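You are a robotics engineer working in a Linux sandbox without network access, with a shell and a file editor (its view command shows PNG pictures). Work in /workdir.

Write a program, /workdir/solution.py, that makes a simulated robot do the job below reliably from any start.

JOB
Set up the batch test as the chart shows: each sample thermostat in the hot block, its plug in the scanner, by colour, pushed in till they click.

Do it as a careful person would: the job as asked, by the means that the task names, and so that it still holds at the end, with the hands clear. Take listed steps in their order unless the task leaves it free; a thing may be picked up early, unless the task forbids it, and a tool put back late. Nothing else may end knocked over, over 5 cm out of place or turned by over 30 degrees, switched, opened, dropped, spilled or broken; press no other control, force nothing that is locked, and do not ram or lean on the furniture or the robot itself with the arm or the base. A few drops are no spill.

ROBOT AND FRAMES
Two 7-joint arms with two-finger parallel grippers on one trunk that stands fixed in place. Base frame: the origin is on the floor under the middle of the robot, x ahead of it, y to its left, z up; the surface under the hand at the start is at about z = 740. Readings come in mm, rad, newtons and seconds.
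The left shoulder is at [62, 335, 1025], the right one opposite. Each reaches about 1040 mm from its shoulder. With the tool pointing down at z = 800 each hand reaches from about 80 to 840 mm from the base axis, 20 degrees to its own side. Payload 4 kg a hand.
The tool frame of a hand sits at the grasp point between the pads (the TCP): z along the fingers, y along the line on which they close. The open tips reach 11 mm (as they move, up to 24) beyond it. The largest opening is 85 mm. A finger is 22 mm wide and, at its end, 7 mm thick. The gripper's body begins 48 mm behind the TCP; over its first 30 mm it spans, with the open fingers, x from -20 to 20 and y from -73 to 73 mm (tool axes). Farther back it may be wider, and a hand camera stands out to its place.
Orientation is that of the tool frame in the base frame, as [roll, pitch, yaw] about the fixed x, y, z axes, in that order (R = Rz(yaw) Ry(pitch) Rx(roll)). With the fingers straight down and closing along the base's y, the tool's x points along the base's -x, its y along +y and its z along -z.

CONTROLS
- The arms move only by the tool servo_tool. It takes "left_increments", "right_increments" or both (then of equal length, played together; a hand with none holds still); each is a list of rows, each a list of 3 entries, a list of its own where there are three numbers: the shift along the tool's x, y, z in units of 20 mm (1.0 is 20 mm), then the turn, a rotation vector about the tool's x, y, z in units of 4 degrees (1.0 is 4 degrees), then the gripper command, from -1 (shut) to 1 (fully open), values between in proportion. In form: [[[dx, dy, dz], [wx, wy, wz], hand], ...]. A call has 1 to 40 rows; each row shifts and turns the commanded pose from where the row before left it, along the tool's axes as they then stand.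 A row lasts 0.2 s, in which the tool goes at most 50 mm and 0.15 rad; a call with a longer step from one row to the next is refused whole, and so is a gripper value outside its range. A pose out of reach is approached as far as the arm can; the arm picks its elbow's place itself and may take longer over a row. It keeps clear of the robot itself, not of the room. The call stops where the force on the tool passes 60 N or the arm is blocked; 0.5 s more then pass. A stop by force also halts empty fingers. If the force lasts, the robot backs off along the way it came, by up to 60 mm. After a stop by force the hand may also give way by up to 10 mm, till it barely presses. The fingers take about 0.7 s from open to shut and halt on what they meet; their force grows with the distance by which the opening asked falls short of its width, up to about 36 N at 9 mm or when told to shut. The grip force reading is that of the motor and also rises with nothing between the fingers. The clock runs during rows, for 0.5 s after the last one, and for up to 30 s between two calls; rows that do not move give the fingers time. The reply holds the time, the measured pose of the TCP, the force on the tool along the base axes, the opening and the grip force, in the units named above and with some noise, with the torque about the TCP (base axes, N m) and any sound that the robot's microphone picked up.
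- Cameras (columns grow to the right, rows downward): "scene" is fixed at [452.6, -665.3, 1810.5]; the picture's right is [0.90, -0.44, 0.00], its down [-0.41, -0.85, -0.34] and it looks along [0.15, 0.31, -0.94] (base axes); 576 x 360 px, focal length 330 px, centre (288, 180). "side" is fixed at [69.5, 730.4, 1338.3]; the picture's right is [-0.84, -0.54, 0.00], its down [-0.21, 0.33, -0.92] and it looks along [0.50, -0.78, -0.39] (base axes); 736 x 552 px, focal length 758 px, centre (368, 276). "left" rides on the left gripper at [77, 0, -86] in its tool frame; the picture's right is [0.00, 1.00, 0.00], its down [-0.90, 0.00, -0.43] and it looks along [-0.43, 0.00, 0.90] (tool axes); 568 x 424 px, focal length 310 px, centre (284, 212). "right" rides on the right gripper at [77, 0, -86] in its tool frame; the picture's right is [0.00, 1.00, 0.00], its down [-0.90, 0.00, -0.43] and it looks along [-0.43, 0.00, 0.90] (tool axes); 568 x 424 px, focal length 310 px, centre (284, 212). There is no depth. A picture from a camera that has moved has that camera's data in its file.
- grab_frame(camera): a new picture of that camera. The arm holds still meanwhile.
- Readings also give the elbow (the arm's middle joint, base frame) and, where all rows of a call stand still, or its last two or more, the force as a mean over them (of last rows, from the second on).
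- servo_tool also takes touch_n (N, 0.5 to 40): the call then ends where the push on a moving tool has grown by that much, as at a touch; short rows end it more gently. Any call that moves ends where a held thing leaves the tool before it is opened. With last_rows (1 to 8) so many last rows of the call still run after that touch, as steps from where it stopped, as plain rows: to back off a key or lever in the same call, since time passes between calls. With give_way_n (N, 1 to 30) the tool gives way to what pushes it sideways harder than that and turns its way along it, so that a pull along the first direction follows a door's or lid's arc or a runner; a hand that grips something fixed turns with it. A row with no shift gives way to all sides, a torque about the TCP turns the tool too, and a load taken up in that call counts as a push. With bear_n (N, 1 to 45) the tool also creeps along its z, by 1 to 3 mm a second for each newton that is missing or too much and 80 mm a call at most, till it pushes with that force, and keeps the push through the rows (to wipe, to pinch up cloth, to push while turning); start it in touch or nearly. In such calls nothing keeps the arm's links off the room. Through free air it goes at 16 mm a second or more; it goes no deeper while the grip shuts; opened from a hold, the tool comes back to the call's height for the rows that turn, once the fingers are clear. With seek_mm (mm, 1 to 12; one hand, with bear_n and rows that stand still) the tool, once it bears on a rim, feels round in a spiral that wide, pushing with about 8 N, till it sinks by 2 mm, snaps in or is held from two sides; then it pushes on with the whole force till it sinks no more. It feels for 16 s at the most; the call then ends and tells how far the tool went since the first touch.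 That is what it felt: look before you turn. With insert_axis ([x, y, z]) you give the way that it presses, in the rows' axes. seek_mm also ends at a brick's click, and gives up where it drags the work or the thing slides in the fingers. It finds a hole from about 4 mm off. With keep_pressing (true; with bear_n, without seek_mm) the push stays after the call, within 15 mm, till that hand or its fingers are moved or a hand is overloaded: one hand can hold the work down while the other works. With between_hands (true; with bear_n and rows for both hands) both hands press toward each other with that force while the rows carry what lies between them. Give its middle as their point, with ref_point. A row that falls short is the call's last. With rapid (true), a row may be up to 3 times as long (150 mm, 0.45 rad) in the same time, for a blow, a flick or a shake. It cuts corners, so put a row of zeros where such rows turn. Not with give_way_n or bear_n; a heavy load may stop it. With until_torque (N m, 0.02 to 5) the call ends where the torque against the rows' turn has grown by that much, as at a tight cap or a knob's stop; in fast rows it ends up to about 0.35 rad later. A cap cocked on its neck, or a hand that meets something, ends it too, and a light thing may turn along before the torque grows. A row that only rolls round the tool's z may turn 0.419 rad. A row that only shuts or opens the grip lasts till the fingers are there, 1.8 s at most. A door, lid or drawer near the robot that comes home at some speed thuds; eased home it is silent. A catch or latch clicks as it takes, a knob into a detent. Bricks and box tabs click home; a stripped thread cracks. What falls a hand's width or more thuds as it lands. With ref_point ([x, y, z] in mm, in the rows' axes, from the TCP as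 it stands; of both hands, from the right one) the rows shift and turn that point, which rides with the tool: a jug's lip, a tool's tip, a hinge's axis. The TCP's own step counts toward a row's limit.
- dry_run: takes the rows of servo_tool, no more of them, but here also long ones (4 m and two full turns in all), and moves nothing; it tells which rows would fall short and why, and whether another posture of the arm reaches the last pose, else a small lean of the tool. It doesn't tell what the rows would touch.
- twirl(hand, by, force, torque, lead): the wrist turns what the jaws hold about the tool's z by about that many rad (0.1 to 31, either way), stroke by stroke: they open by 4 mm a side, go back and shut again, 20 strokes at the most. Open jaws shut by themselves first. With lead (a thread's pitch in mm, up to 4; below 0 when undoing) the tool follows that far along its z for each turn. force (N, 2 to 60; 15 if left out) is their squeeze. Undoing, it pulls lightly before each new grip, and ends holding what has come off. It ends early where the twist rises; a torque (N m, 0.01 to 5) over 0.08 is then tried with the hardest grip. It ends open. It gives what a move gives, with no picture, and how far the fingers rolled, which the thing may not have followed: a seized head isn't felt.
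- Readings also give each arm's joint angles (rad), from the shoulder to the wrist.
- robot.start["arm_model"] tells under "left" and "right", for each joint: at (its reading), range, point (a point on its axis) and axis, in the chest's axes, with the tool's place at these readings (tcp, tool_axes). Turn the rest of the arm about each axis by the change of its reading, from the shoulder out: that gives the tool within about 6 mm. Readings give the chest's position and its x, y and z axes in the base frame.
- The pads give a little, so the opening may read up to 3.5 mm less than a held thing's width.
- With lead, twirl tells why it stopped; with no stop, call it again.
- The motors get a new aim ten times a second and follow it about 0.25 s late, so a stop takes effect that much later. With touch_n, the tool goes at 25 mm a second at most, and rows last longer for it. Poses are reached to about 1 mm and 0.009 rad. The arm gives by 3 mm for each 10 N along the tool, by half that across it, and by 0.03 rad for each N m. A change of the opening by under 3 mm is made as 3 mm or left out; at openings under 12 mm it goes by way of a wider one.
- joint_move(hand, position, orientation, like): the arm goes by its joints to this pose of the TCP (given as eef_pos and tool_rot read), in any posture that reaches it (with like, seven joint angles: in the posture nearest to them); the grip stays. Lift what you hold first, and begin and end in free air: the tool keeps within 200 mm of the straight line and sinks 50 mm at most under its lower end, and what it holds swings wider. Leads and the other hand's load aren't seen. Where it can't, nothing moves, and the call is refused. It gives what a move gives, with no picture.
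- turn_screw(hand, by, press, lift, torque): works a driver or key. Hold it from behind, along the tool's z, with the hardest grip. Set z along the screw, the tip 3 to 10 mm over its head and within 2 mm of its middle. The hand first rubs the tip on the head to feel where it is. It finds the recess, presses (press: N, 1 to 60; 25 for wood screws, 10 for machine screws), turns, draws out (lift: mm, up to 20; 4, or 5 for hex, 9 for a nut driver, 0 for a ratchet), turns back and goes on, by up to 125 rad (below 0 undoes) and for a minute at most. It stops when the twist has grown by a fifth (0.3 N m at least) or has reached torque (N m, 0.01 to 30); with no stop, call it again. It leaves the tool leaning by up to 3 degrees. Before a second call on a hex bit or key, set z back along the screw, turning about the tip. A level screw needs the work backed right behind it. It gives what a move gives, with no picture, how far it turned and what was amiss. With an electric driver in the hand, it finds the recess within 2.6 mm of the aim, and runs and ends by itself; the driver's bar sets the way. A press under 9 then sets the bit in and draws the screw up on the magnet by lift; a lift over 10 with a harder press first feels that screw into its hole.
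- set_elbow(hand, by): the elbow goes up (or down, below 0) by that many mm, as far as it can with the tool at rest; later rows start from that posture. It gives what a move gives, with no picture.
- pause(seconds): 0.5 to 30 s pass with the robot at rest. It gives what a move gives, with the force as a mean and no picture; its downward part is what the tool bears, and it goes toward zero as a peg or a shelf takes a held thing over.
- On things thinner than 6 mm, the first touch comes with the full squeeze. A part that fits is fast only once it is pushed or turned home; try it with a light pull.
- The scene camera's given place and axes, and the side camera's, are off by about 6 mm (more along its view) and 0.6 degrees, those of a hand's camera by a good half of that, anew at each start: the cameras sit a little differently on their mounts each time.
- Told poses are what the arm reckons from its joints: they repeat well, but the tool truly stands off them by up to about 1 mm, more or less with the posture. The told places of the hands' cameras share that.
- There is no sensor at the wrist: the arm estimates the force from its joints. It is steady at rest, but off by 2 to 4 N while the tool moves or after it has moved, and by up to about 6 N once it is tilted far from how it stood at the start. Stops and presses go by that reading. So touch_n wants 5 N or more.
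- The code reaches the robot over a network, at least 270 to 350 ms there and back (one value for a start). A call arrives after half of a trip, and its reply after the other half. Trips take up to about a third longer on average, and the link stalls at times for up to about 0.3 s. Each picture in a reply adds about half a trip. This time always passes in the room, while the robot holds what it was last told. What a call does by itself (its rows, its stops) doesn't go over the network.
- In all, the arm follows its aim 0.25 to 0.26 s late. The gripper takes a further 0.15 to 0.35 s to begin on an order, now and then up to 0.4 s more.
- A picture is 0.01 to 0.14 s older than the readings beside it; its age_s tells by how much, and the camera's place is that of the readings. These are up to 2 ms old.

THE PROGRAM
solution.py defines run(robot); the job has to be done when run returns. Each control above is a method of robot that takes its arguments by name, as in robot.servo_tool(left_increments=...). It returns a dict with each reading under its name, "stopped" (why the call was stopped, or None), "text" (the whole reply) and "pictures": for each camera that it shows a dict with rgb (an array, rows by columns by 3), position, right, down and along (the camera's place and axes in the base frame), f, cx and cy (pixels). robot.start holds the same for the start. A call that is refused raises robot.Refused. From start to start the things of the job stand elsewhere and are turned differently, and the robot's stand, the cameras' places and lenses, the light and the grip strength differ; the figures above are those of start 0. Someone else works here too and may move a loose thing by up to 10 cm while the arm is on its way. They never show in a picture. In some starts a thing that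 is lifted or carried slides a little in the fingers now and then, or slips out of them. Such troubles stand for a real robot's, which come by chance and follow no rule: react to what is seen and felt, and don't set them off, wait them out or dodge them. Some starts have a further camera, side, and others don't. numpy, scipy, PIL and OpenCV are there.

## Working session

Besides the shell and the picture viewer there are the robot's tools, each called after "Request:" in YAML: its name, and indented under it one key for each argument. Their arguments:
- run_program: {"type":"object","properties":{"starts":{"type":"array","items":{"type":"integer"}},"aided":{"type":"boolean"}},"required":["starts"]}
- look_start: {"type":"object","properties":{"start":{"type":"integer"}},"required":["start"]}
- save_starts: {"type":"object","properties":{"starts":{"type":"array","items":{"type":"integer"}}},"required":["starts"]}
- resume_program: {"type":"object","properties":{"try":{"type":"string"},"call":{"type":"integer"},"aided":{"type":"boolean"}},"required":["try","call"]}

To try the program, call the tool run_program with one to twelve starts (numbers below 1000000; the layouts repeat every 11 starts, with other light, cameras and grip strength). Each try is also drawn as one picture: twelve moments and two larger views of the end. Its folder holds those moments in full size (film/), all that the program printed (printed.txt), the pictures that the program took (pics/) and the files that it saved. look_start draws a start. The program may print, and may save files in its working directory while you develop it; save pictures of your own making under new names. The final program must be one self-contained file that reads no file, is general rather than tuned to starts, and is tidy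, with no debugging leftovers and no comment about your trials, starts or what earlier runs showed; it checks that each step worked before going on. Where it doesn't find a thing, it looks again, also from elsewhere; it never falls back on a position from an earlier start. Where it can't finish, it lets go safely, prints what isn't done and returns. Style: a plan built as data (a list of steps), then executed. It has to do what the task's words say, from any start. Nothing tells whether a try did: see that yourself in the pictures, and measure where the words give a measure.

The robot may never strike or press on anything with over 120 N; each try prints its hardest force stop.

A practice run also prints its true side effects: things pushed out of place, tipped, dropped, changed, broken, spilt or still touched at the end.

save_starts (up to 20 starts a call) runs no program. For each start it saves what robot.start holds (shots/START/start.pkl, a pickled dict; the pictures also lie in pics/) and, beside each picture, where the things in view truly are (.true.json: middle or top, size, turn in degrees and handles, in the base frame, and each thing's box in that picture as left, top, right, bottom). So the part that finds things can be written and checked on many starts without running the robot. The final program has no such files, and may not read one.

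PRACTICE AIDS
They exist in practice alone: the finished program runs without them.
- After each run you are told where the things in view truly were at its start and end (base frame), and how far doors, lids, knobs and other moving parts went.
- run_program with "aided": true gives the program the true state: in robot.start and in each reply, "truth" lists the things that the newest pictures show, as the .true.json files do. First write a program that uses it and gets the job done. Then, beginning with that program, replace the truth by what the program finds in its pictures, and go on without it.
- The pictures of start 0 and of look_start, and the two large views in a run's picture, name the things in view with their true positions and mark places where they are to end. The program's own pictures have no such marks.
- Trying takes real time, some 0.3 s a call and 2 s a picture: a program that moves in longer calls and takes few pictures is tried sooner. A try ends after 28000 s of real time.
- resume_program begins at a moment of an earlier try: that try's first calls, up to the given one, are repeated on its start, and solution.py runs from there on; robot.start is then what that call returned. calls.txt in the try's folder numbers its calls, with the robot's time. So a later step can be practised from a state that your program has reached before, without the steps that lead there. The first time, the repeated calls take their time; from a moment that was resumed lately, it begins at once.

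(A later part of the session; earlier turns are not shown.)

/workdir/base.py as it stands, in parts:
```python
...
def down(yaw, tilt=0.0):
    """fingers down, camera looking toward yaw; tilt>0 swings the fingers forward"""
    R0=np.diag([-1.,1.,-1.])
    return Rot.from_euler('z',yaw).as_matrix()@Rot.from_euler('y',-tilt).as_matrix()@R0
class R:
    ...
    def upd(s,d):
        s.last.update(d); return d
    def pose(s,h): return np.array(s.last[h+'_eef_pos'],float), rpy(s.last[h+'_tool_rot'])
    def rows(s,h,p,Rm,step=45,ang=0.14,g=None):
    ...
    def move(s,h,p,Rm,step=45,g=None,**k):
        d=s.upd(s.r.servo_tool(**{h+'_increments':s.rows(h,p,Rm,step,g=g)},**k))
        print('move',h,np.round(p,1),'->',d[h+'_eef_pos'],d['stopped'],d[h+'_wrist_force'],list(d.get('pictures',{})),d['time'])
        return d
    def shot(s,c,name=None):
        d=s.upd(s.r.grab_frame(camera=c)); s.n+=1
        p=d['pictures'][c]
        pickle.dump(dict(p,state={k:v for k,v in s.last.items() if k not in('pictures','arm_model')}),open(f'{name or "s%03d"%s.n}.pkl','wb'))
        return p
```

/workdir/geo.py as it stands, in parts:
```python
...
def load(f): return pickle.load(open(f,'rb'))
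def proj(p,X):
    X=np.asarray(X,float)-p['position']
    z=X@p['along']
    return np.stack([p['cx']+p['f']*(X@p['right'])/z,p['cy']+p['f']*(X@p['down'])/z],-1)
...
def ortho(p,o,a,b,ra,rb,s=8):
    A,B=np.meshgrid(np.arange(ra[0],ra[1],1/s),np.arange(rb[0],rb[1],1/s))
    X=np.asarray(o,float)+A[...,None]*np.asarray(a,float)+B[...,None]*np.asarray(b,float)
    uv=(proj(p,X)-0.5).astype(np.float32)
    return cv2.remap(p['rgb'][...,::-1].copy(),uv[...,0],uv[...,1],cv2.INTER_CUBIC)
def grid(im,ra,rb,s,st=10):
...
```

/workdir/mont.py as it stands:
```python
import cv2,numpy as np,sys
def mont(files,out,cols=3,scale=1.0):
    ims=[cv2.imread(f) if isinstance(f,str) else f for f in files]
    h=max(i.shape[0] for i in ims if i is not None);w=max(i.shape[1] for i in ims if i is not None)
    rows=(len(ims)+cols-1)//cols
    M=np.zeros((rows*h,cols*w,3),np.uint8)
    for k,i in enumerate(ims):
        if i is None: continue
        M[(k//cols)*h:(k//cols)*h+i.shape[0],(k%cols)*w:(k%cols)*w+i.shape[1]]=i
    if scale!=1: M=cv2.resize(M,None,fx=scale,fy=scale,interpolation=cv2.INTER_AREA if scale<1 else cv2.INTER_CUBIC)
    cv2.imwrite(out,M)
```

View /workdir/v/a.png

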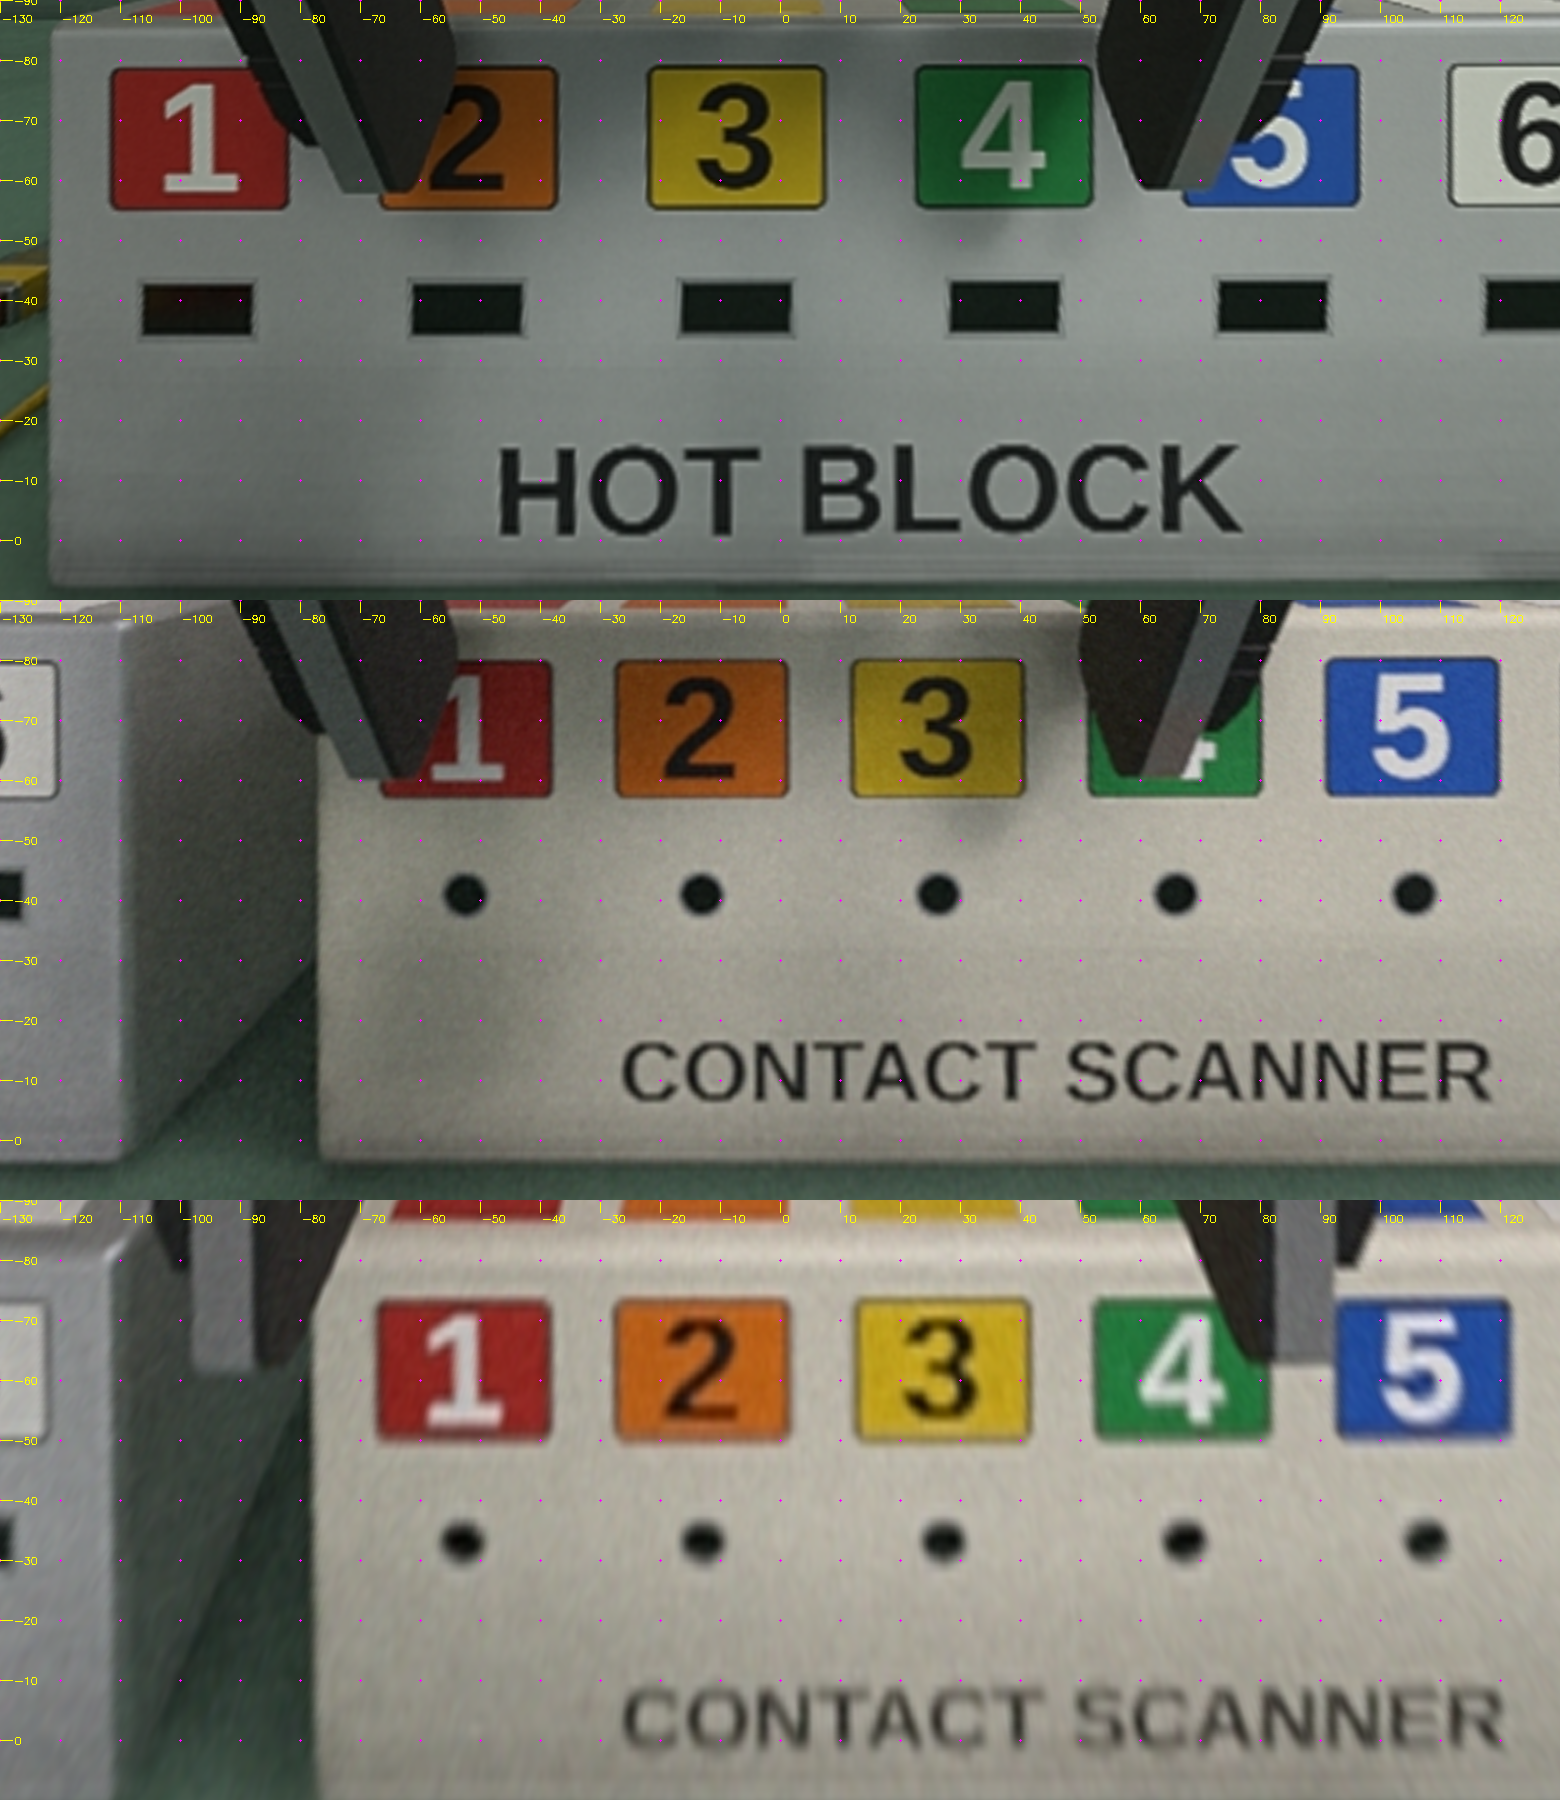

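```bash
cd /workdir; cat base.py > solution.py; cat >> solution.py <<'E'
def run(robot):
    r=R(robot); d=np.radians
    def view(h,target,yaw,tilt,dist):
        Rm=down(d(yaw),d(tilt))
        look=Rm@np.array([-0.62,0,0.78]); look=Rm@np.array([-0.43,0,0.9])
        cam=np.array(target)-dist*look
        r.move(h,cam-Rm@np.array([77,0,-86.]),Rm); r.shot(h)
    r.move('left',[500,250,1000],down(0))
    for t in ([720,-195,800],[720,-470,800]):
        for yaw,tilt,dist in [(0,15,260),(0,40,220),(30,30,220),(45,15,220),(-25,30,220),(0,20,180),(0,5,300),(0,50,300)]:
            view('right',t,yaw,tilt,dist)
    r.move('right',[500,-450,950],down(0))
    for g in (1,0.5,0,-0.3,-0.6,-1):
        x=robot.servo_tool(right_increments=[[[0,0,0],[0,0,0],g]]*3); r.upd(x); print(g,x['right_opening'],x['right_grasp_force'],x['time']); r.shot('right')
    r.shot('side')
    r.move('right',[450,-550,950],down(0),g=1)
    for yaw,tilt,dist in [(0,25,260),(0,40,220),(-25,30,220),(-45,15,220),(15,35,220),(0,30,180),(0,50,300)]:
        view('left',[720,-150,800],yaw,tilt,dist)
    r.move('left',[600,100,950],down(0))
    for g in (1,0.5,0,-0.3,-0.6,-1):
        x=robot.servo_tool(left_increments=[[[0,0,0],[0,0,0],g]]*3); r.upd(x); print(g,x['left_opening'],x['left_grasp_force'],x['time']); r.shot('left')
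    r.g['left']=-1
    x=robot.dry_run(left_increments=r.rows('left',[900,100,800],down(d(-60)))); print(x)
    x=robot.dry_run(left_increments=r.rows('left',[600,100,950],down(d(-90)))); print(x)
    x=robot.dry_run(left_increments=r.rows('left',[600,100,900],down(d(20)))); print(x)
E
```

```text
(no output)
```

Request:
run_program:
  starts: [0]

```text
start 0: the program ran to its end; ended at 96 s after 78 calls; force stops 0; side effects: none; picture: runs/003_start0/film.png
truly, at the start (base frame, mm): red test lead middle [530.0, 28.0, 741.0]; red sample thermostat middle [646.0, 3.0, 745.0], turned -113.0 degrees; red test plug middle [627.0, -37.0, 745.0], turned -113.0 degrees; orange test lead middle [685.0, -290.0, 742.0]; orange sample thermostat middle [691.0, -64.0, 745.0], turned -2.0 degrees; orange test plug middle [679.0, -515.0, 745.0], turned 178.0 degrees; yellow test lead middle [705.0, -2.0, 742.0]; yellow sample thermostat middle [819.0, 13.0, 745.0], turned -93.0 degrees; yellow test plug middle [815.0, -31.0, 745.0], turned -93.0 degrees; green test lead middle [596.0, -808.0, 742.0]; green sample thermostat middle [674.0, -718.0, 745.0], turned -51.0 degrees; green test plug middle [699.0, -754.0, 745.0], turned -52.0 degrees; blue test lead middle [584.0, -337.0, 742.0]; blue sample thermostat middle [569.0, -112.0, 745.0], turned 4.0 degrees; blue test plug middle [599.0, -562.0, 745.0], turned -176.0 degrees; white test lead middle [564.0, -648.0, 742.0]
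truly, at the end (base frame, mm): red test lead middle [530.0, 28.0, 741.0]; red sample thermostat middle [646.0, 3.0, 745.0], turned -113.0 degrees; red test plug middle [627.0, -37.0, 745.0], turned -113.0 degrees; orange test lead middle [685.0, -290.0, 742.0]; orange sample thermostat middle [691.0, -64.0, 745.0], turned -2.0 degrees; orange test plug middle [679.0, -515.0, 745.0], turned 178.0 degrees; yellow test lead middle [705.0, -2.0, 742.0]; yellow sample thermostat middle [819.0, 13.0, 745.0], turned -93.0 degrees; yellow test plug middle [815.0, -31.0, 745.0], turned -93.0 degrees; green test lead middle [596.0, -808.0, 742.0]; green sample thermostat middle [674.0, -718.0, 745.0], turned -51.0 degrees; green test plug middle [699.0, -754.0, 745.0], turned -52.0 degrees; blue test lead middle [584.0, -337.0, 742.0]; blue sample thermostat middle [569.0, -112.0, 745.0], turned 4.0 degrees; blue test plug middle [599.0, -562.0, 745.0], turned -176.0 degrees; white test lead middle [564.0, -648.0, 742.0]
 [659.0, -506.1, 888.2] None [-0.4, -0.1, -0.3] [] 31.9
move right [ 687.5 -502.5  903.6] -> [686.4, -502.9, 902.9] None [1.3, 1.1, -0.3] [] 33.7
move right [ 655.4 -439.9  888.2] -> [655.6, -439.0, 888.8] None [1.0, -0.1, 1.2] [] 36.8
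move right [ 693.6 -470.   871.3] -> [694.0, -469.9, 871.1] None [0.0, 0.6, 2.4] [] 38.8
move right [ 652.2 -470.   978.8] -> [652.2, -470.1, 979.7] None [-0.3, 0.0, -1.2] [] 40.6
move right [ 545.6 -470.   878.4] -> [544.7, -469.3, 878.6] None [1.0, 2.2, 2.6] [] 43.3
move right [ 500 -450  950] -> [501.0, -451.3, 949.6] None [0.5, -0.5, -0.7] [] 45.9
1 85.2 0.0 47.3
0.5 64.4 0.0 49.5
0 42.3 0.0 51.8
-0.3 30.4 0.1 54.0
-0.6 17.2 0.1 56.2
-1 0.0 26.7 58.5
move right [ 450 -550  950] -> [449.1, -549.9, 949.5] None [0.8, -0.5, 0.7] [] 60.8
move left [ 625.9 -150.   919.4] -> [627.0, -147.5, 919.0] None [-2.7, 1.0, 1.2] [] 64.3
move left [ 634.5 -150.   874.5] -> [634.5, -150.5, 874.1] None [-1.1, 0.0, -0.4] [] 66.7
move left [ 655.4 -119.9  888.2] -> [654.3, -120.8, 888.4] None [1.4, 0.3, 0.7] [] 68.7
move left [ 687.5 -117.5  903.6] -> [687.9, -117.2, 903.0] None [0.2, 0.7, -0.7] [] 72.4
move left [ 644.  -170.4  881.7] -> [643.7, -170.3, 881.6] None [0.5, 1.1, 1.6] [] 75.5
move left [ 681.7 -150.   865.6] -> [683.0, -149.1, 865.7] None [0.9, -0.5, 1.8] [] 77.2
move left [ 545.6 -150.   878.4] -> [545.8, -150.6, 879.6] None [1.0, 1.3, 1.1] [] 79.5
move left [600 100 950] -> [597.7, 100.0, 950.2] None [-1.0, 0.4, 1.2] [] 82.3
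1 85.2 0.1 83.7
0.5 64.4 0.0 86.0
0 42.3 0.0 88.2
-0.3 30.4 0.2 90.4
-0.6 17.2 0.2 92.6
-1 0.0 26.6 94.9
{'stopped': None, 'text': 'left hand would fall short: row 4, 5, 6, 7, 8 (row 4: joint 7 at its end (1 is at the shoulder); short by 26.0 mm and 0.087 rad; no clear posture reaches the last pose from here)', 'left hand would fall short': 'row 4, 5, 6, 7, 8 (row 4: joint 7 at its end (1 is at the shoulder); short by 26.0 mm and 0.087 rad; no clear posture reaches the last pose from here)', 'pictures': {}}
{'stopped': None, 'text': 'left hand would fall short: row 9, 10, 11, 12 (row 9: joint 6, 7 at its end (1 is at the shoulder); short by 1.0 mm and 0.122 rad; another posture of the arm reaches the last pose)', 'left hand would fall short': 'row 9, 10, 11, 12 (row 9: joint 6, 7 at its end (1 is at the shoulder); short by 1.0 mm and 0.122 rad; another posture of the arm reaches the last pose)', 'pictures': {}}
{'stopped': None, 'text': 'every row is in reach', 'every row is in reach': '', 'pictures': {}}
```

```bash
cd /workdir; head -14 runs/003_start0/printed.txt; python3 -c "
from mont import *
from geo import *
D='runs/003_start0/'
ims=[load(D+'s%03d.pkl'%i)['rgb'][...,::-1] for i in [1,2,3,4,5,6,9,13,17,19,21,22]]
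mont(ims,'v/a.png',3)
"
```

```text
move left [ 500  250 1000] -> [499.1, 249.4, 1000.4] None [1.4, 0.4, 0.8] [] 2.4
move right [ 648.1 -195.   934. ] -> [647.5, -195.7, 933.0] None [1.6, 0.0, 1.1] [] 5.6
move right [ 634.5 -195.   874.5] -> [634.8, -194.1, 874.7] None [0.6, 0.4, 1.2] [] 8.9
move right [ 658.3 -230.6  888.2] -> [659.1, -231.0, 887.7] None [-0.2, 0.8, 0.3] [] 11.0
move right [ 687.5 -227.5  903.6] -> [687.3, -227.9, 904.3] None [-0.1, 0.0, -0.9] [] 12.8
move right [ 655.4 -164.9  888.2] -> [655.4, -166.5, 888.2] None [-0.6, 0.6, 1.0] [] 17.1
move right [ 693.6 -195.   871.3] -> [693.6, -194.7, 872.1] None [0.7, 0.6, 1.5] [] 19.2
move right [ 652.2 -195.   978.8] -> [653.0, -193.5, 978.0] None [0.3, -0.3, 1.0] [] 21.8
move right [ 545.6 -195.   878.4] -> [545.5, -194.6, 879.4] None [0.5, 1.4, 2.1] [] 25.2
move right [ 648.1 -470.   934. ] -> [647.2, -471.5, 933.1] None [0.3, 1.9, 0.0] [] 27.8
move right [ 634.5 -470.   874.5] -> [635.1, -469.6, 873.8] None [1.5, 1.1, 3.4] [] 29.9
move right [ 658.3 -505.6  888.2] -> [659.0, -506.1, 888.2] None [-0.4, -0.1, -0.3] [] 31.9
move right [ 687.5 -502.5  903.6] -> [686.4, -502.9, 902.9] None [1.3, 1.1, -0.3] [] 33.7
move right [ 655.4 -439.9  888.2] -> [655.6, -439.0, 888.8] None [1.0, -0.1, 1.2] [] 36.8
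```

View /workdir/v/a.png

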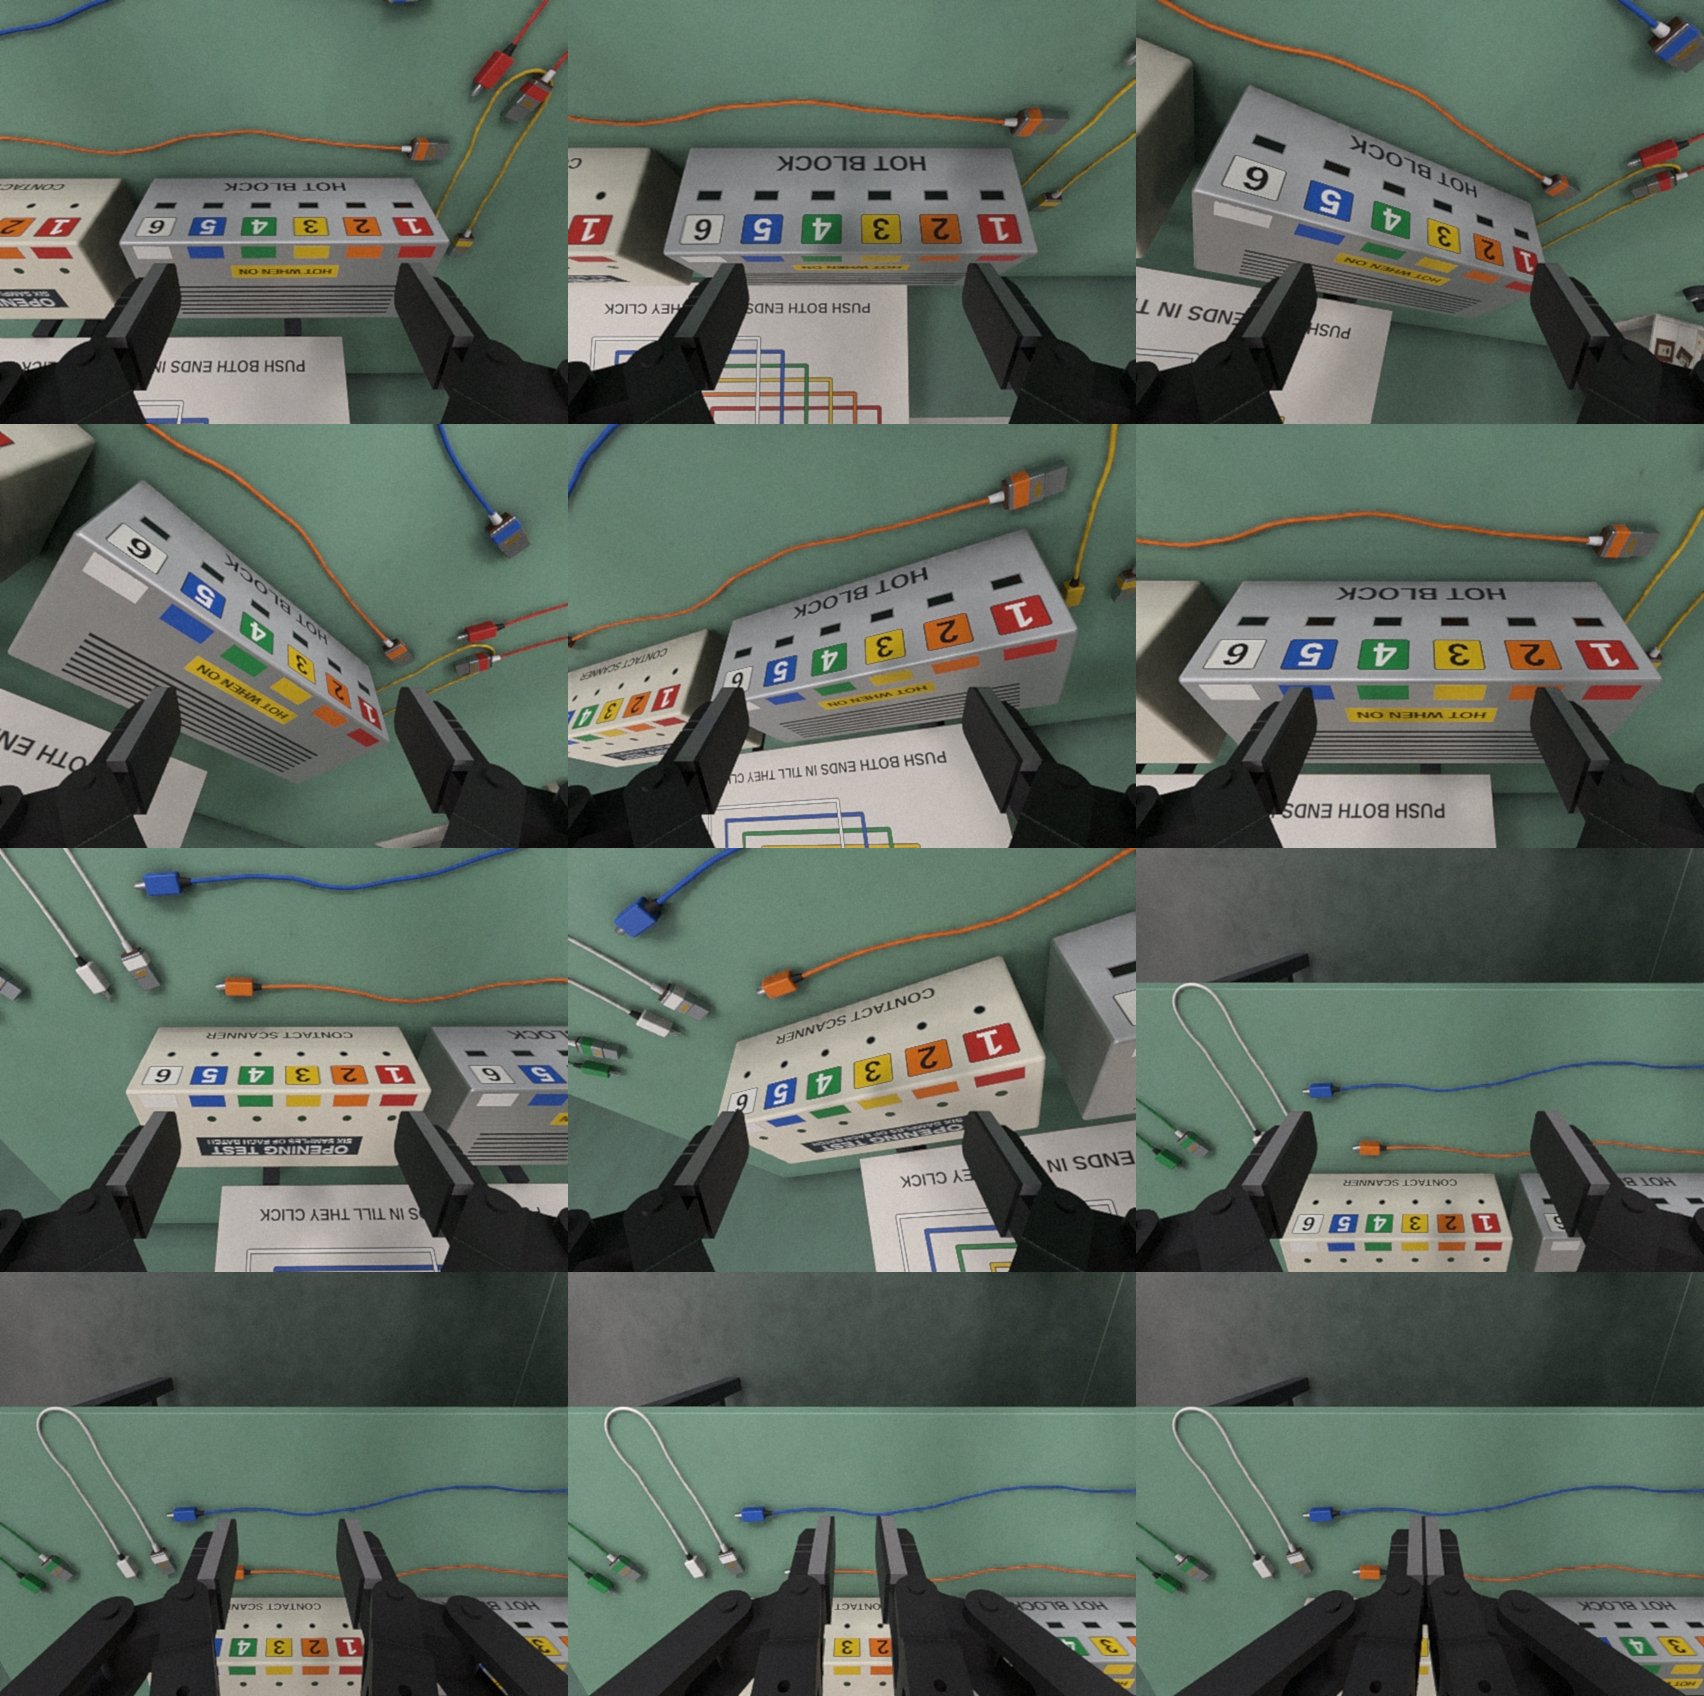

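```bash
cd /workdir; cat > t2.py <<'E'
from geo import *
from mont import mont
from scipy.spatial.transform import Rotation as Rot
from scipy.optimize import least_squares
D='runs/003_start0/'
views=[('right',load(D+'s%03d.pkl'%i)) for i in range(1,17)]+[('left',load(D+'s%03d.pkl'%i)) for i in range(24,31)]
def corr(p,c):
    B=np.array([p['right'],p['down'],p['along']]).T
    U,_,V=np.linalg.svd(B);B=U@V
    B2=B@Rot.from_rotvec(c[3:6]/1000).as_matrix()
    return dict(p,position=p['position']+B@c[:3],right=B2[:,0],down=B2[:,1],along=B2[:,2],f=p['f']*(1+c[6]/1000))
# params: cams 2x7, boxes 2x(x,y,yaw,pitch,zhole,zlabel, holedepth)
x=np.r_[np.zeros(14),720,-195,0,42,785,812,0,720,-472,0,38,785,812,0]
def pt(x,b,i,kind):
    q=x[14+7*b:21+7*b];n=np.array([np.cos(q[2]/1000),np.sin(q[2]/1000),0]);u=np.array([n[1],-n[0],0])
    return np.array([q[0],q[1],q[4+kind]])+u*(i-2.5)*q[3]+n*(q[6] if kind==0 else 0),u
def peak(m,s):
    j,i=np.unravel_index(m.argmax(),m.shape)
    if not(0<i<m.shape[1]-1 and 0<j<m.shape[0]-1): return None
    dx=.5*(m[j,i-1]-m[j,i+1])/(m[j,i-1]-2*m[j,i]+m[j,i+1]);dy=.5*(m[j-1,i]-m[j+1,i])/(m[j-1,i]-2*m[j,i]+m[j+1,i])
    return (i+dx-(m.shape[1]-1)/2)/s,(j+dy-(m.shape[0]-1)/2)/s,m[j,i]
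def meas(p,c,u,b,kind,R):
    s=3; hw,hh=[(12,7),(7,7)][b] if kind==0 else (17,14)
    im=ortho(p,c,u,[0,0,-1],(-hw-R,hw+R+.1),(-hh-R,hh+R+.1),s).astype(np.float32)
    A,B=np.meshgrid(np.arange(-hw,hw+.1,1/s),np.arange(-hh,hh+.1,1/s))
    if kind==0:
        d=np.maximum(abs(A)-8.7,abs(B)-4) if b==0 else np.hypot(A,B)-3.3
        T=np.clip(d*1.2+.5,0,1); g=im.mean(2)
    else:
        d=np.maximum(abs(A)-13.8,abs(B)-10.8); T=np.exp(-d**2/2/.8**2)
        im=cv2.GaussianBlur(im,(0,0),1)
        g=np.sqrt((cv2.Sobel(im,-1,1,0)**2+cv2.Sobel(im,-1,0,1)**2).sum(2))
        g=np.sqrt(g)
        M=(d>-2).astype(np.float32)
        return peak(np.nan_to_num(cv2.matchTemplate(g,T.astype(np.float32),cv2.TM_CCOEFF_NORMED,mask=M)),s)
    return peak(cv2.matchTemplate(g,T.astype(np.float32),cv2.TM_CCOEFF_NORMED),s)
for R in (10,5,3):
    obs=[]
    for k,(h,p0) in enumerate(views):
        p=corr(p0,x[:7] if h=='right' else x[7:14])
        for b in (0,1):
            for i in range(6):
                for kind in (0,1):
                    c,u=pt(x,b,i,kind); uv=proj(p,c)
                    if not(25<uv[0]<543 and 15<uv[1]<400) or np.linalg.norm(c-p['position'])>380: continue
                    m=meas(p,c,u,b,kind,R)
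                    if m and m[2]>(.85,.7)[kind]: obs.append((k,b,i,kind,proj(p,c+u*m[0]+[0,0,-m[1]]),m[2]))
    def res(x):
        ps=[corr(p0,x[:7] if h=='right' else x[7:14]) for h,p0 in views]
        return np.r_[np.concatenate([proj(ps[k],pt(x,b,i,kind)[0])-uv for k,b,i,kind,uv,_ in obs]),x[:14]/10]
    r=least_squares(res,x,loss='soft_l1'); x=r.x
    e=res(x)[:-14].reshape(-1,2)
    np.set_printoptions(precision=2,suppress=True,linewidth=150)
    print(len(obs),e.std(0));print(x[:14].reshape(2,7));print(x[14:].reshape(2,7))
ks=np.array([o[0] for o in obs])
for k in range(len(views)): print(k,(ks==k).sum(),e[ks==k].mean(0),e[ks==k].std(0))
pickle.dump(x,open('cal0.pkl','wb'))
out=[]
for k,b in((1,0),(9,1)):
    p=corr(views[k][1],x[:7]); c,u=pt(x,b,2.5,0);c[2]=740
    out.append(grid(ortho(p,c,u,[0,0,-1],(-140,140),(-95,10),6),(-140,140),(-95,10),6,10))
for k,b in((6,0),(14,1)):
    p=corr(views[k][1],x[:7]); c,u=pt(x,b,2.5,0);c[2]=740+88
    out.append(grid(ortho(p,c,u,[-1,0,0],(-140,140),(-110,10),6),(-140,140),(-110,10),6,10))
mont(out,'v/a.png',1,0.8)
E
python3 t2.py
```

```text
278 [0.17 0.16]
[[-2.35  0.69 -0.81 -1.51  6.73  0.64  0.11]
 [-1.21  2.7   3.46 -5.74 -2.18  3.34  2.58]]
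[[ 724.44 -195.6    -0.06   41.99  784.84  811.39   -0.37]
 [ 724.46 -475.66   -0.32   38.03  784.78  811.36   -0.38]]
284 [0.17 0.17]
[[-2.36  0.7  -0.57 -1.42  6.77  0.64 -0.69]
 [-1.22  2.66  3.47 -5.87 -2.17  3.29  2.88]]
[[ 724.48 -195.61   -0.     41.99  784.81  811.34   -0.4 ]
 [ 724.52 -475.65   -0.23   38.02  784.76  811.31   -0.44]]
283 [0.17 0.17]
[[-2.34  0.68 -0.53 -1.45  6.69  0.61 -0.88]
 [-1.22  2.64  3.48 -5.87 -2.17  3.29  2.81]]
[[ 724.48 -195.6     0.     41.99  784.8   811.33   -0.4 ]
 [ 724.51 -475.65   -0.17   38.02  784.75  811.29   -0.45]]
0 14 [-0.03 -0.04] [0.09 0.11]
1 13 [-0.08  0.13] [0.17 0.14]
2 11 [-0.12  0.2 ] [0.12 0.05]
3 11 [ 0.2  -0.08] [0.18 0.1 ]
4 15 [ 0.03 -0.22] [0.07 0.05]
5 12 [-0.07 -0.12] [0.08 0.1 ]
6 10 [-0.   -0.03] [0.11 0.17]
7 15 [0.14 0.05] [0.12 0.09]
8 13 [-0.07 -0.07] [0.09 0.17]
9 14 [ 0.02 -0.15] [0.14 0.11]
10 15 [0.08 0.24] [0.05 0.06]
11 12 [ 0.06 -0.06] [0.06 0.05]
12 11 [ 0.14 -0.03] [0.06 0.05]
13 12 [-0.17  0.06] [0.11 0.07]
14 12 [-0.2  0.1] [0.08 0.16]
15 14 [0.06 0.02] [0.12 0.06]
16 11 [-0.11  0.19] [0.09 0.08]
17 12 [0.26 0.13] [0.1  0.11]
18 12 [0.12 0.19] [0.12 0.08]
19 10 [ 0.21 -0.19] [0.14 0.17]
20 11 [-0.17 -0.12] [0.09 0.05]
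21 11 [-0.22 -0.12] [0.11 0.03]
22 12 [-0.06 -0.07] [0.11 0.11]
```

View /workdir/v/a.png

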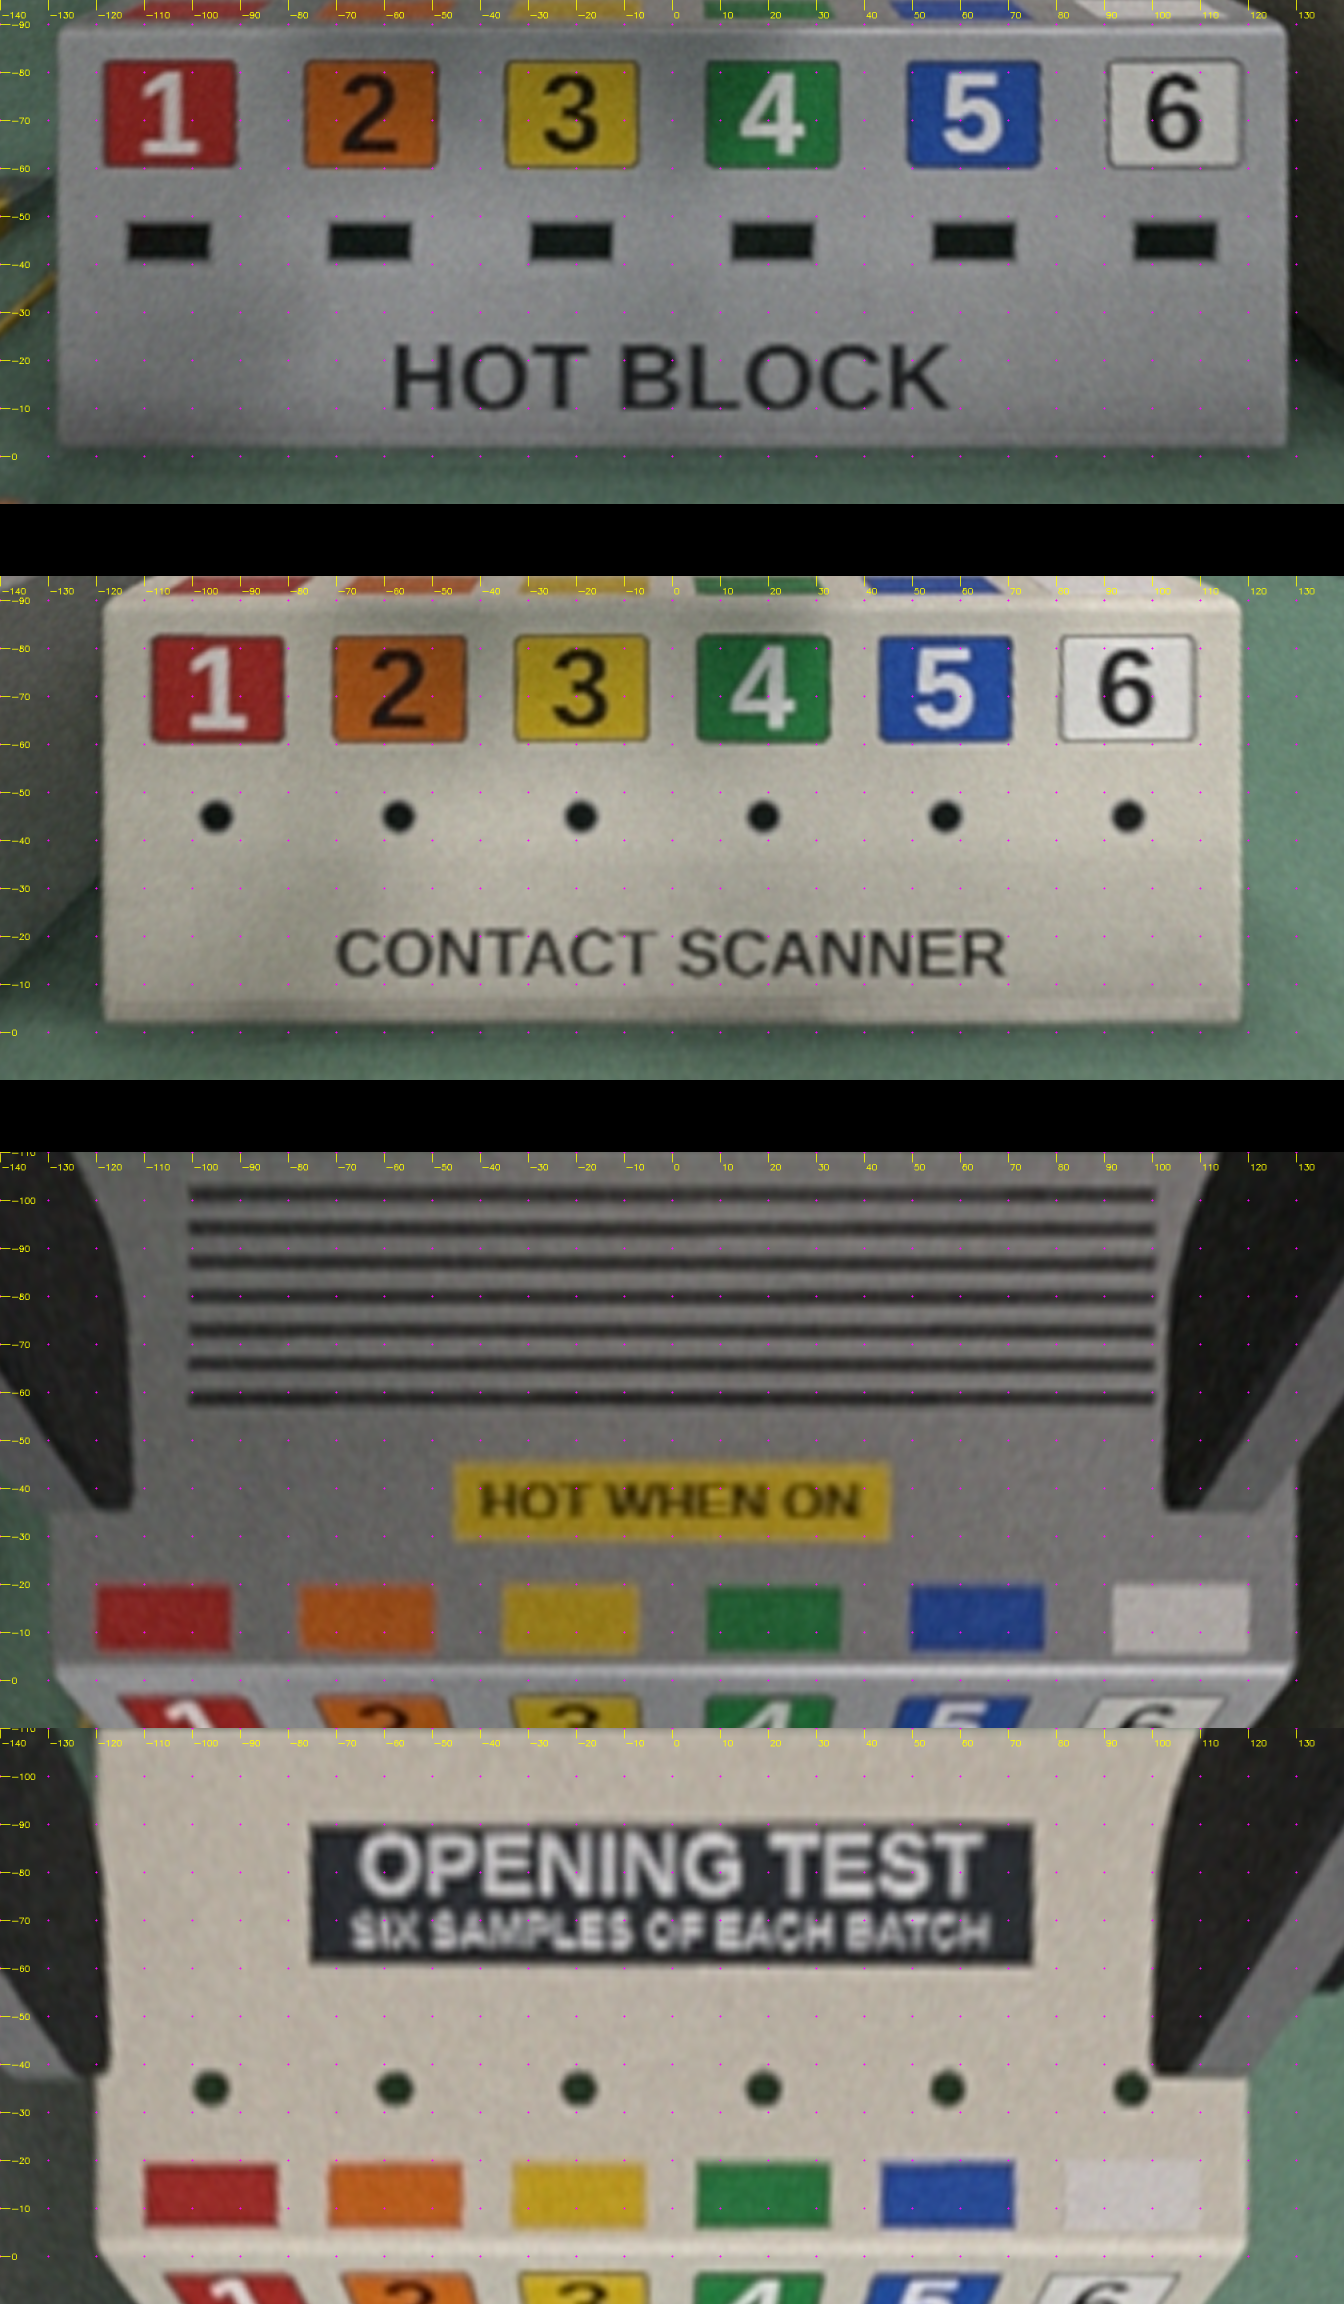

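```bash
cd /workdir; cat > t3.py <<'E'
import pickle,numpy as np
np.set_printoptions(precision=2,suppress=True,linewidth=150)
from scipy.spatial.transform import Rotation as Rot
for s in (0,2,8):
  d=pickle.load(open(f'shots/{s}/start.pkl','rb'))
  for h in ('left','right'):
    m=d['arm_model'][h]
    P=np.array(m['point']);A=np.array(m['axis']);at=np.array(m['at'])
    def fk(q):
        R=np.eye(3);t=np.zeros(3);pts=[];ax=[]
        for i in range(7):
            pts.append(R@P[i]+t);ax.append(R@A[i])
            Ri=Rot.from_rotvec(A[i]/np.linalg.norm(A[i])*(q[i]-at[i])).as_matrix()
            t=R@(P[i]-Ri@P[i])+t;R=R@Ri
        return np.array(pts),np.array(ax),R@np.array(m['tcp'])+t,R@np.array(m['tool_axes']).T
    p,a,t,R=fk(np.zeros(7))
    print(h);print(np.c_[p,a]);print(t);print(R)
E
python3 t3.py | head -60
```

```text
left
[[  60.    330.   -128.4     0.      0.     -1.  ]
 [  59.99  335.42    0.      0.      1.      0.  ]
 [  59.97  341.75  210.33    0.      0.      1.  ]
 [  60.02  335.41  420.73   -0.      1.     -0.  ]
 [  60.02  329.02  629.15    0.      0.      1.  ]
 [  60.02  328.88  735.1    -0.      1.     -0.  ]
 [  60.05  328.7   902.5    -0.     -0.      1.  ]]
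[  60.    328.71 1044.6 ]
[[-1.  0. -0.]
 [-0. -1. -0.]
 [-0. -0.  1.]]
right
[[  60.   -330.   -128.4     0.      0.      1.  ]
 [  60.   -335.34   -0.     -0.      1.      0.  ]
 [  60.01 -341.8   210.37   -0.     -0.     -1.  ]
 [  60.   -335.39  420.82   -0.      1.     -0.  ]
 [  60.11 -329.02  629.22   -0.     -0.     -1.  ]
 [  60.11 -328.77  735.17    0.      1.     -0.  ]
 [  60.13 -328.65  902.57   -0.     -0.     -1.  ]]
[  60.11 -328.63 1044.67]
[[-1. -0.  0.]
 [ 0. -1.  0.]
 [ 0.  0.  1.]]
left
[[  60.    330.   -128.4     0.      0.     -1.  ]
 [  59.97  335.41    0.     -0.      1.      0.  ]
 [  60.05  341.75  210.37   -0.      0.      1.  ]
 [  59.99  335.41  420.72   -0.      1.      0.  ]
 [  59.95  328.96  629.18    0.     -0.      1.  ]
 [  59.92  328.88  735.07   -0.      1.      0.  ]
 [  59.89  328.62  902.57    0.      0.      1.  ]]
[  59.94  328.6  1044.57]
[[-1.  0.  0.]
 [-0. -1.  0.]
 [ 0.  0.  1.]]
right
[[  60.   -330.   -128.4     0.      0.      1.  ]
 [  59.99 -335.35    0.      0.      1.      0.  ]
 [  59.99 -341.78  210.4    -0.      0.     -1.  ]
 [  60.05 -335.35  420.8     0.      1.     -0.  ]
 [  60.1  -329.05  629.23   -0.     -0.     -1.  ]
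 [  60.1  -328.79  735.19    0.      1.     -0.  ]
 [  60.18 -328.66  902.69   -0.     -0.     -1.  ]]
[  60.22 -328.62 1044.69]
[[-1. -0.  0.]
 [-0. -1.  0.]
 [ 0.  0.  1.]]
left
[[  60.    330.   -128.4     0.      0.     -1.  ]
 [  59.98  335.33    0.      0.      1.      0.  ]
 [  59.96  341.73  210.38   -0.     -0.      1.  ]
 [  59.97  335.37  420.76    0.      1.     -0.  ]
 [  59.93  329.    629.2    -0.     -0.      1.  ]
 [  59.99  328.79  735.16    0.      1.      0.  ]
 [  60.01  328.62  902.56   -0.      0.      1.  ]]
[  60.03  328.62 1044.67]
[[-1. -0. -0.]
 [ 0. -1.  0.]
 [-0.  0.  1.]]
```

```bash
cd /workdir; cat >> base.py <<'E'
def Rz(a): c,s=np.cos(a),np.sin(a); return np.array([[c,-s,0],[s,c,0],[0,0,1.]])
def Ry(a): c,s=np.cos(a),np.sin(a); return np.array([[c,0,s],[0,1,0],[-s,0,c]])
def ik(h,p,Rm,sw):
    S=np.array([60,330 if h=='left' else -330,1024.8]);a,b=420.8,314.4
    W=np.array(p)-309.5*Rm[:,2];d=np.linalg.norm(W-S)
    if d>=a+b-1: return None
    n=(W-S)/d; l=np.cross([0,0,1],n); l/=np.linalg.norm(l); up=np.cross(n,l)
    k=(a*a-b*b+d*d)/2/d; E=S+k*n+np.sqrt(a*a-k*k)*(up*np.cos(sw)+l*np.sin(sw))
    e=(E-S)/a;f=(W-E)/b
    t1=np.arctan2(e[1],e[0]);t2=np.arccos(e[2]);R2=Rz(t1)@Ry(t2);g=R2.T@f
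    t3=np.arctan2(g[1],g[0]);t4=np.arccos(g[2]);M=(R2@Rz(t3)@Ry(t4)).T@Rm@np.diag([-1,-1,1.])
    t5=np.arctan2(M[1,2],M[0,2]);t6=np.arccos(M[2,2]);t7=np.arctan2(M[2,1],-M[2,0])
    sg=np.array([-1,1,1,1,1,1,1]) if h=='left' else np.array([1,1,-1,1,-1,1,-1])
    return sg*np.array([t1,t2,t3,t4,t5,t6,t7])
def grip_pose(front,yaw,tilt,table=740,back=13):
    Rm=down(yaw,tilt); n=np.array([np.cos(yaw),np.sin(yaw),0])
    tip=np.array([front[0],front[1],table+1+11*np.sin(tilt)])-back*n
    return tip-24.3*Rm[:,2],Rm
def brief(d,h): return {k.replace(h+'_',''):v for k,v in d.items() if k not in('text','pictures','truth') and not k.startswith(('left','right','chest')) or k in [h+x for x in('_eef_pos','_wrist_force','_opening','_grasp_force','_joint angles')]}
E
cat base.py > solution.py; cat >> solution.py <<'E'
def run(robot):
    r=R(robot); d=np.radians; h='right'
    r.move('left',[500,350,1000],down(0))
    def job(c,yaw,off,sock,zc,sw,opn):
        n=np.array([np.cos(yaw),np.sin(yaw),0]); front=np.array(c+[0.])+off*n
        p,Rm=grip_pose(front,yaw,d(15))
        hov=p+[0,0,50]
        q=ik(h,hov,Rm,sw); print('like',np.round(q,2))
        x=r.upd(robot.joint_move(hand=h,position=(hov+[0,0,50]).tolist(),orientation=Rot.from_matrix(Rm).as_euler('xyz').tolist(),like=q.tolist())); print(brief(x,h))
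        r.move(h,hov,Rm,g=opn/42.5-1); r.shot(h)
        r.move(h,p+[0,0,15],Rm); 
        x=r.move(h,p,Rm,touch_n=8); r.shot(h); print(brief(x,h))
        r.g[h]=-1; x=r.upd(robot.servo_tool(right_increments=[[[0,0,0],[0,0,0],-1]])); print(brief(x,h)); r.shot(h)
        pg,Rg=r.pose(h); front[2]=zc; loc=Rg.T@(front-pg); print('loc',loc)
        x=r.move(h,p+[0,0,60],Rm); r.shot(h); print(brief(x,h))
        R2=down(0,d(15)); pin=np.array(sock)-R2@loc
        x=r.move(h,pin+[-50,0,20],R2,step=25); print(brief(x,h)); r.shot('side')
        x=r.move(h,pin+[-16,0,0],R2); x=r.move(h,pin+[-16,0,0],R2); r.shot(h); print('pin',pin)
        for i in range(14):
            x=r.upd(robot.servo_tool(right_increments=[[(R2.T@[.1,0,0]).tolist(),[0,0,0],-1]]+[[[0,0,0],[0,0,0],-1]]*2)); print(i,brief(x,h))
            if i in(2,7): r.shot(h)
            if 'click' in x['text']: print(x['text']); break
        r.shot(h); r.shot('side')
        r.g[h]=-.25; x=r.upd(robot.servo_tool(right_increments=[[[0,0,0],[0,0,0],-.25]])); print(brief(x,h)); r.shot(h)
        r.move(h,pin+[-30,0,90],R2); r.shot(h)
    job([569,-112],d(94),5,[724.3,-195.6-63,785],745,0,35)
    job([599,-562],d(-86),7,[724.3,-475.6-57,785],745.5,d(-30),35)
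    r.shot('side');r.shot('scene')
E
```

```text
(no output)
```

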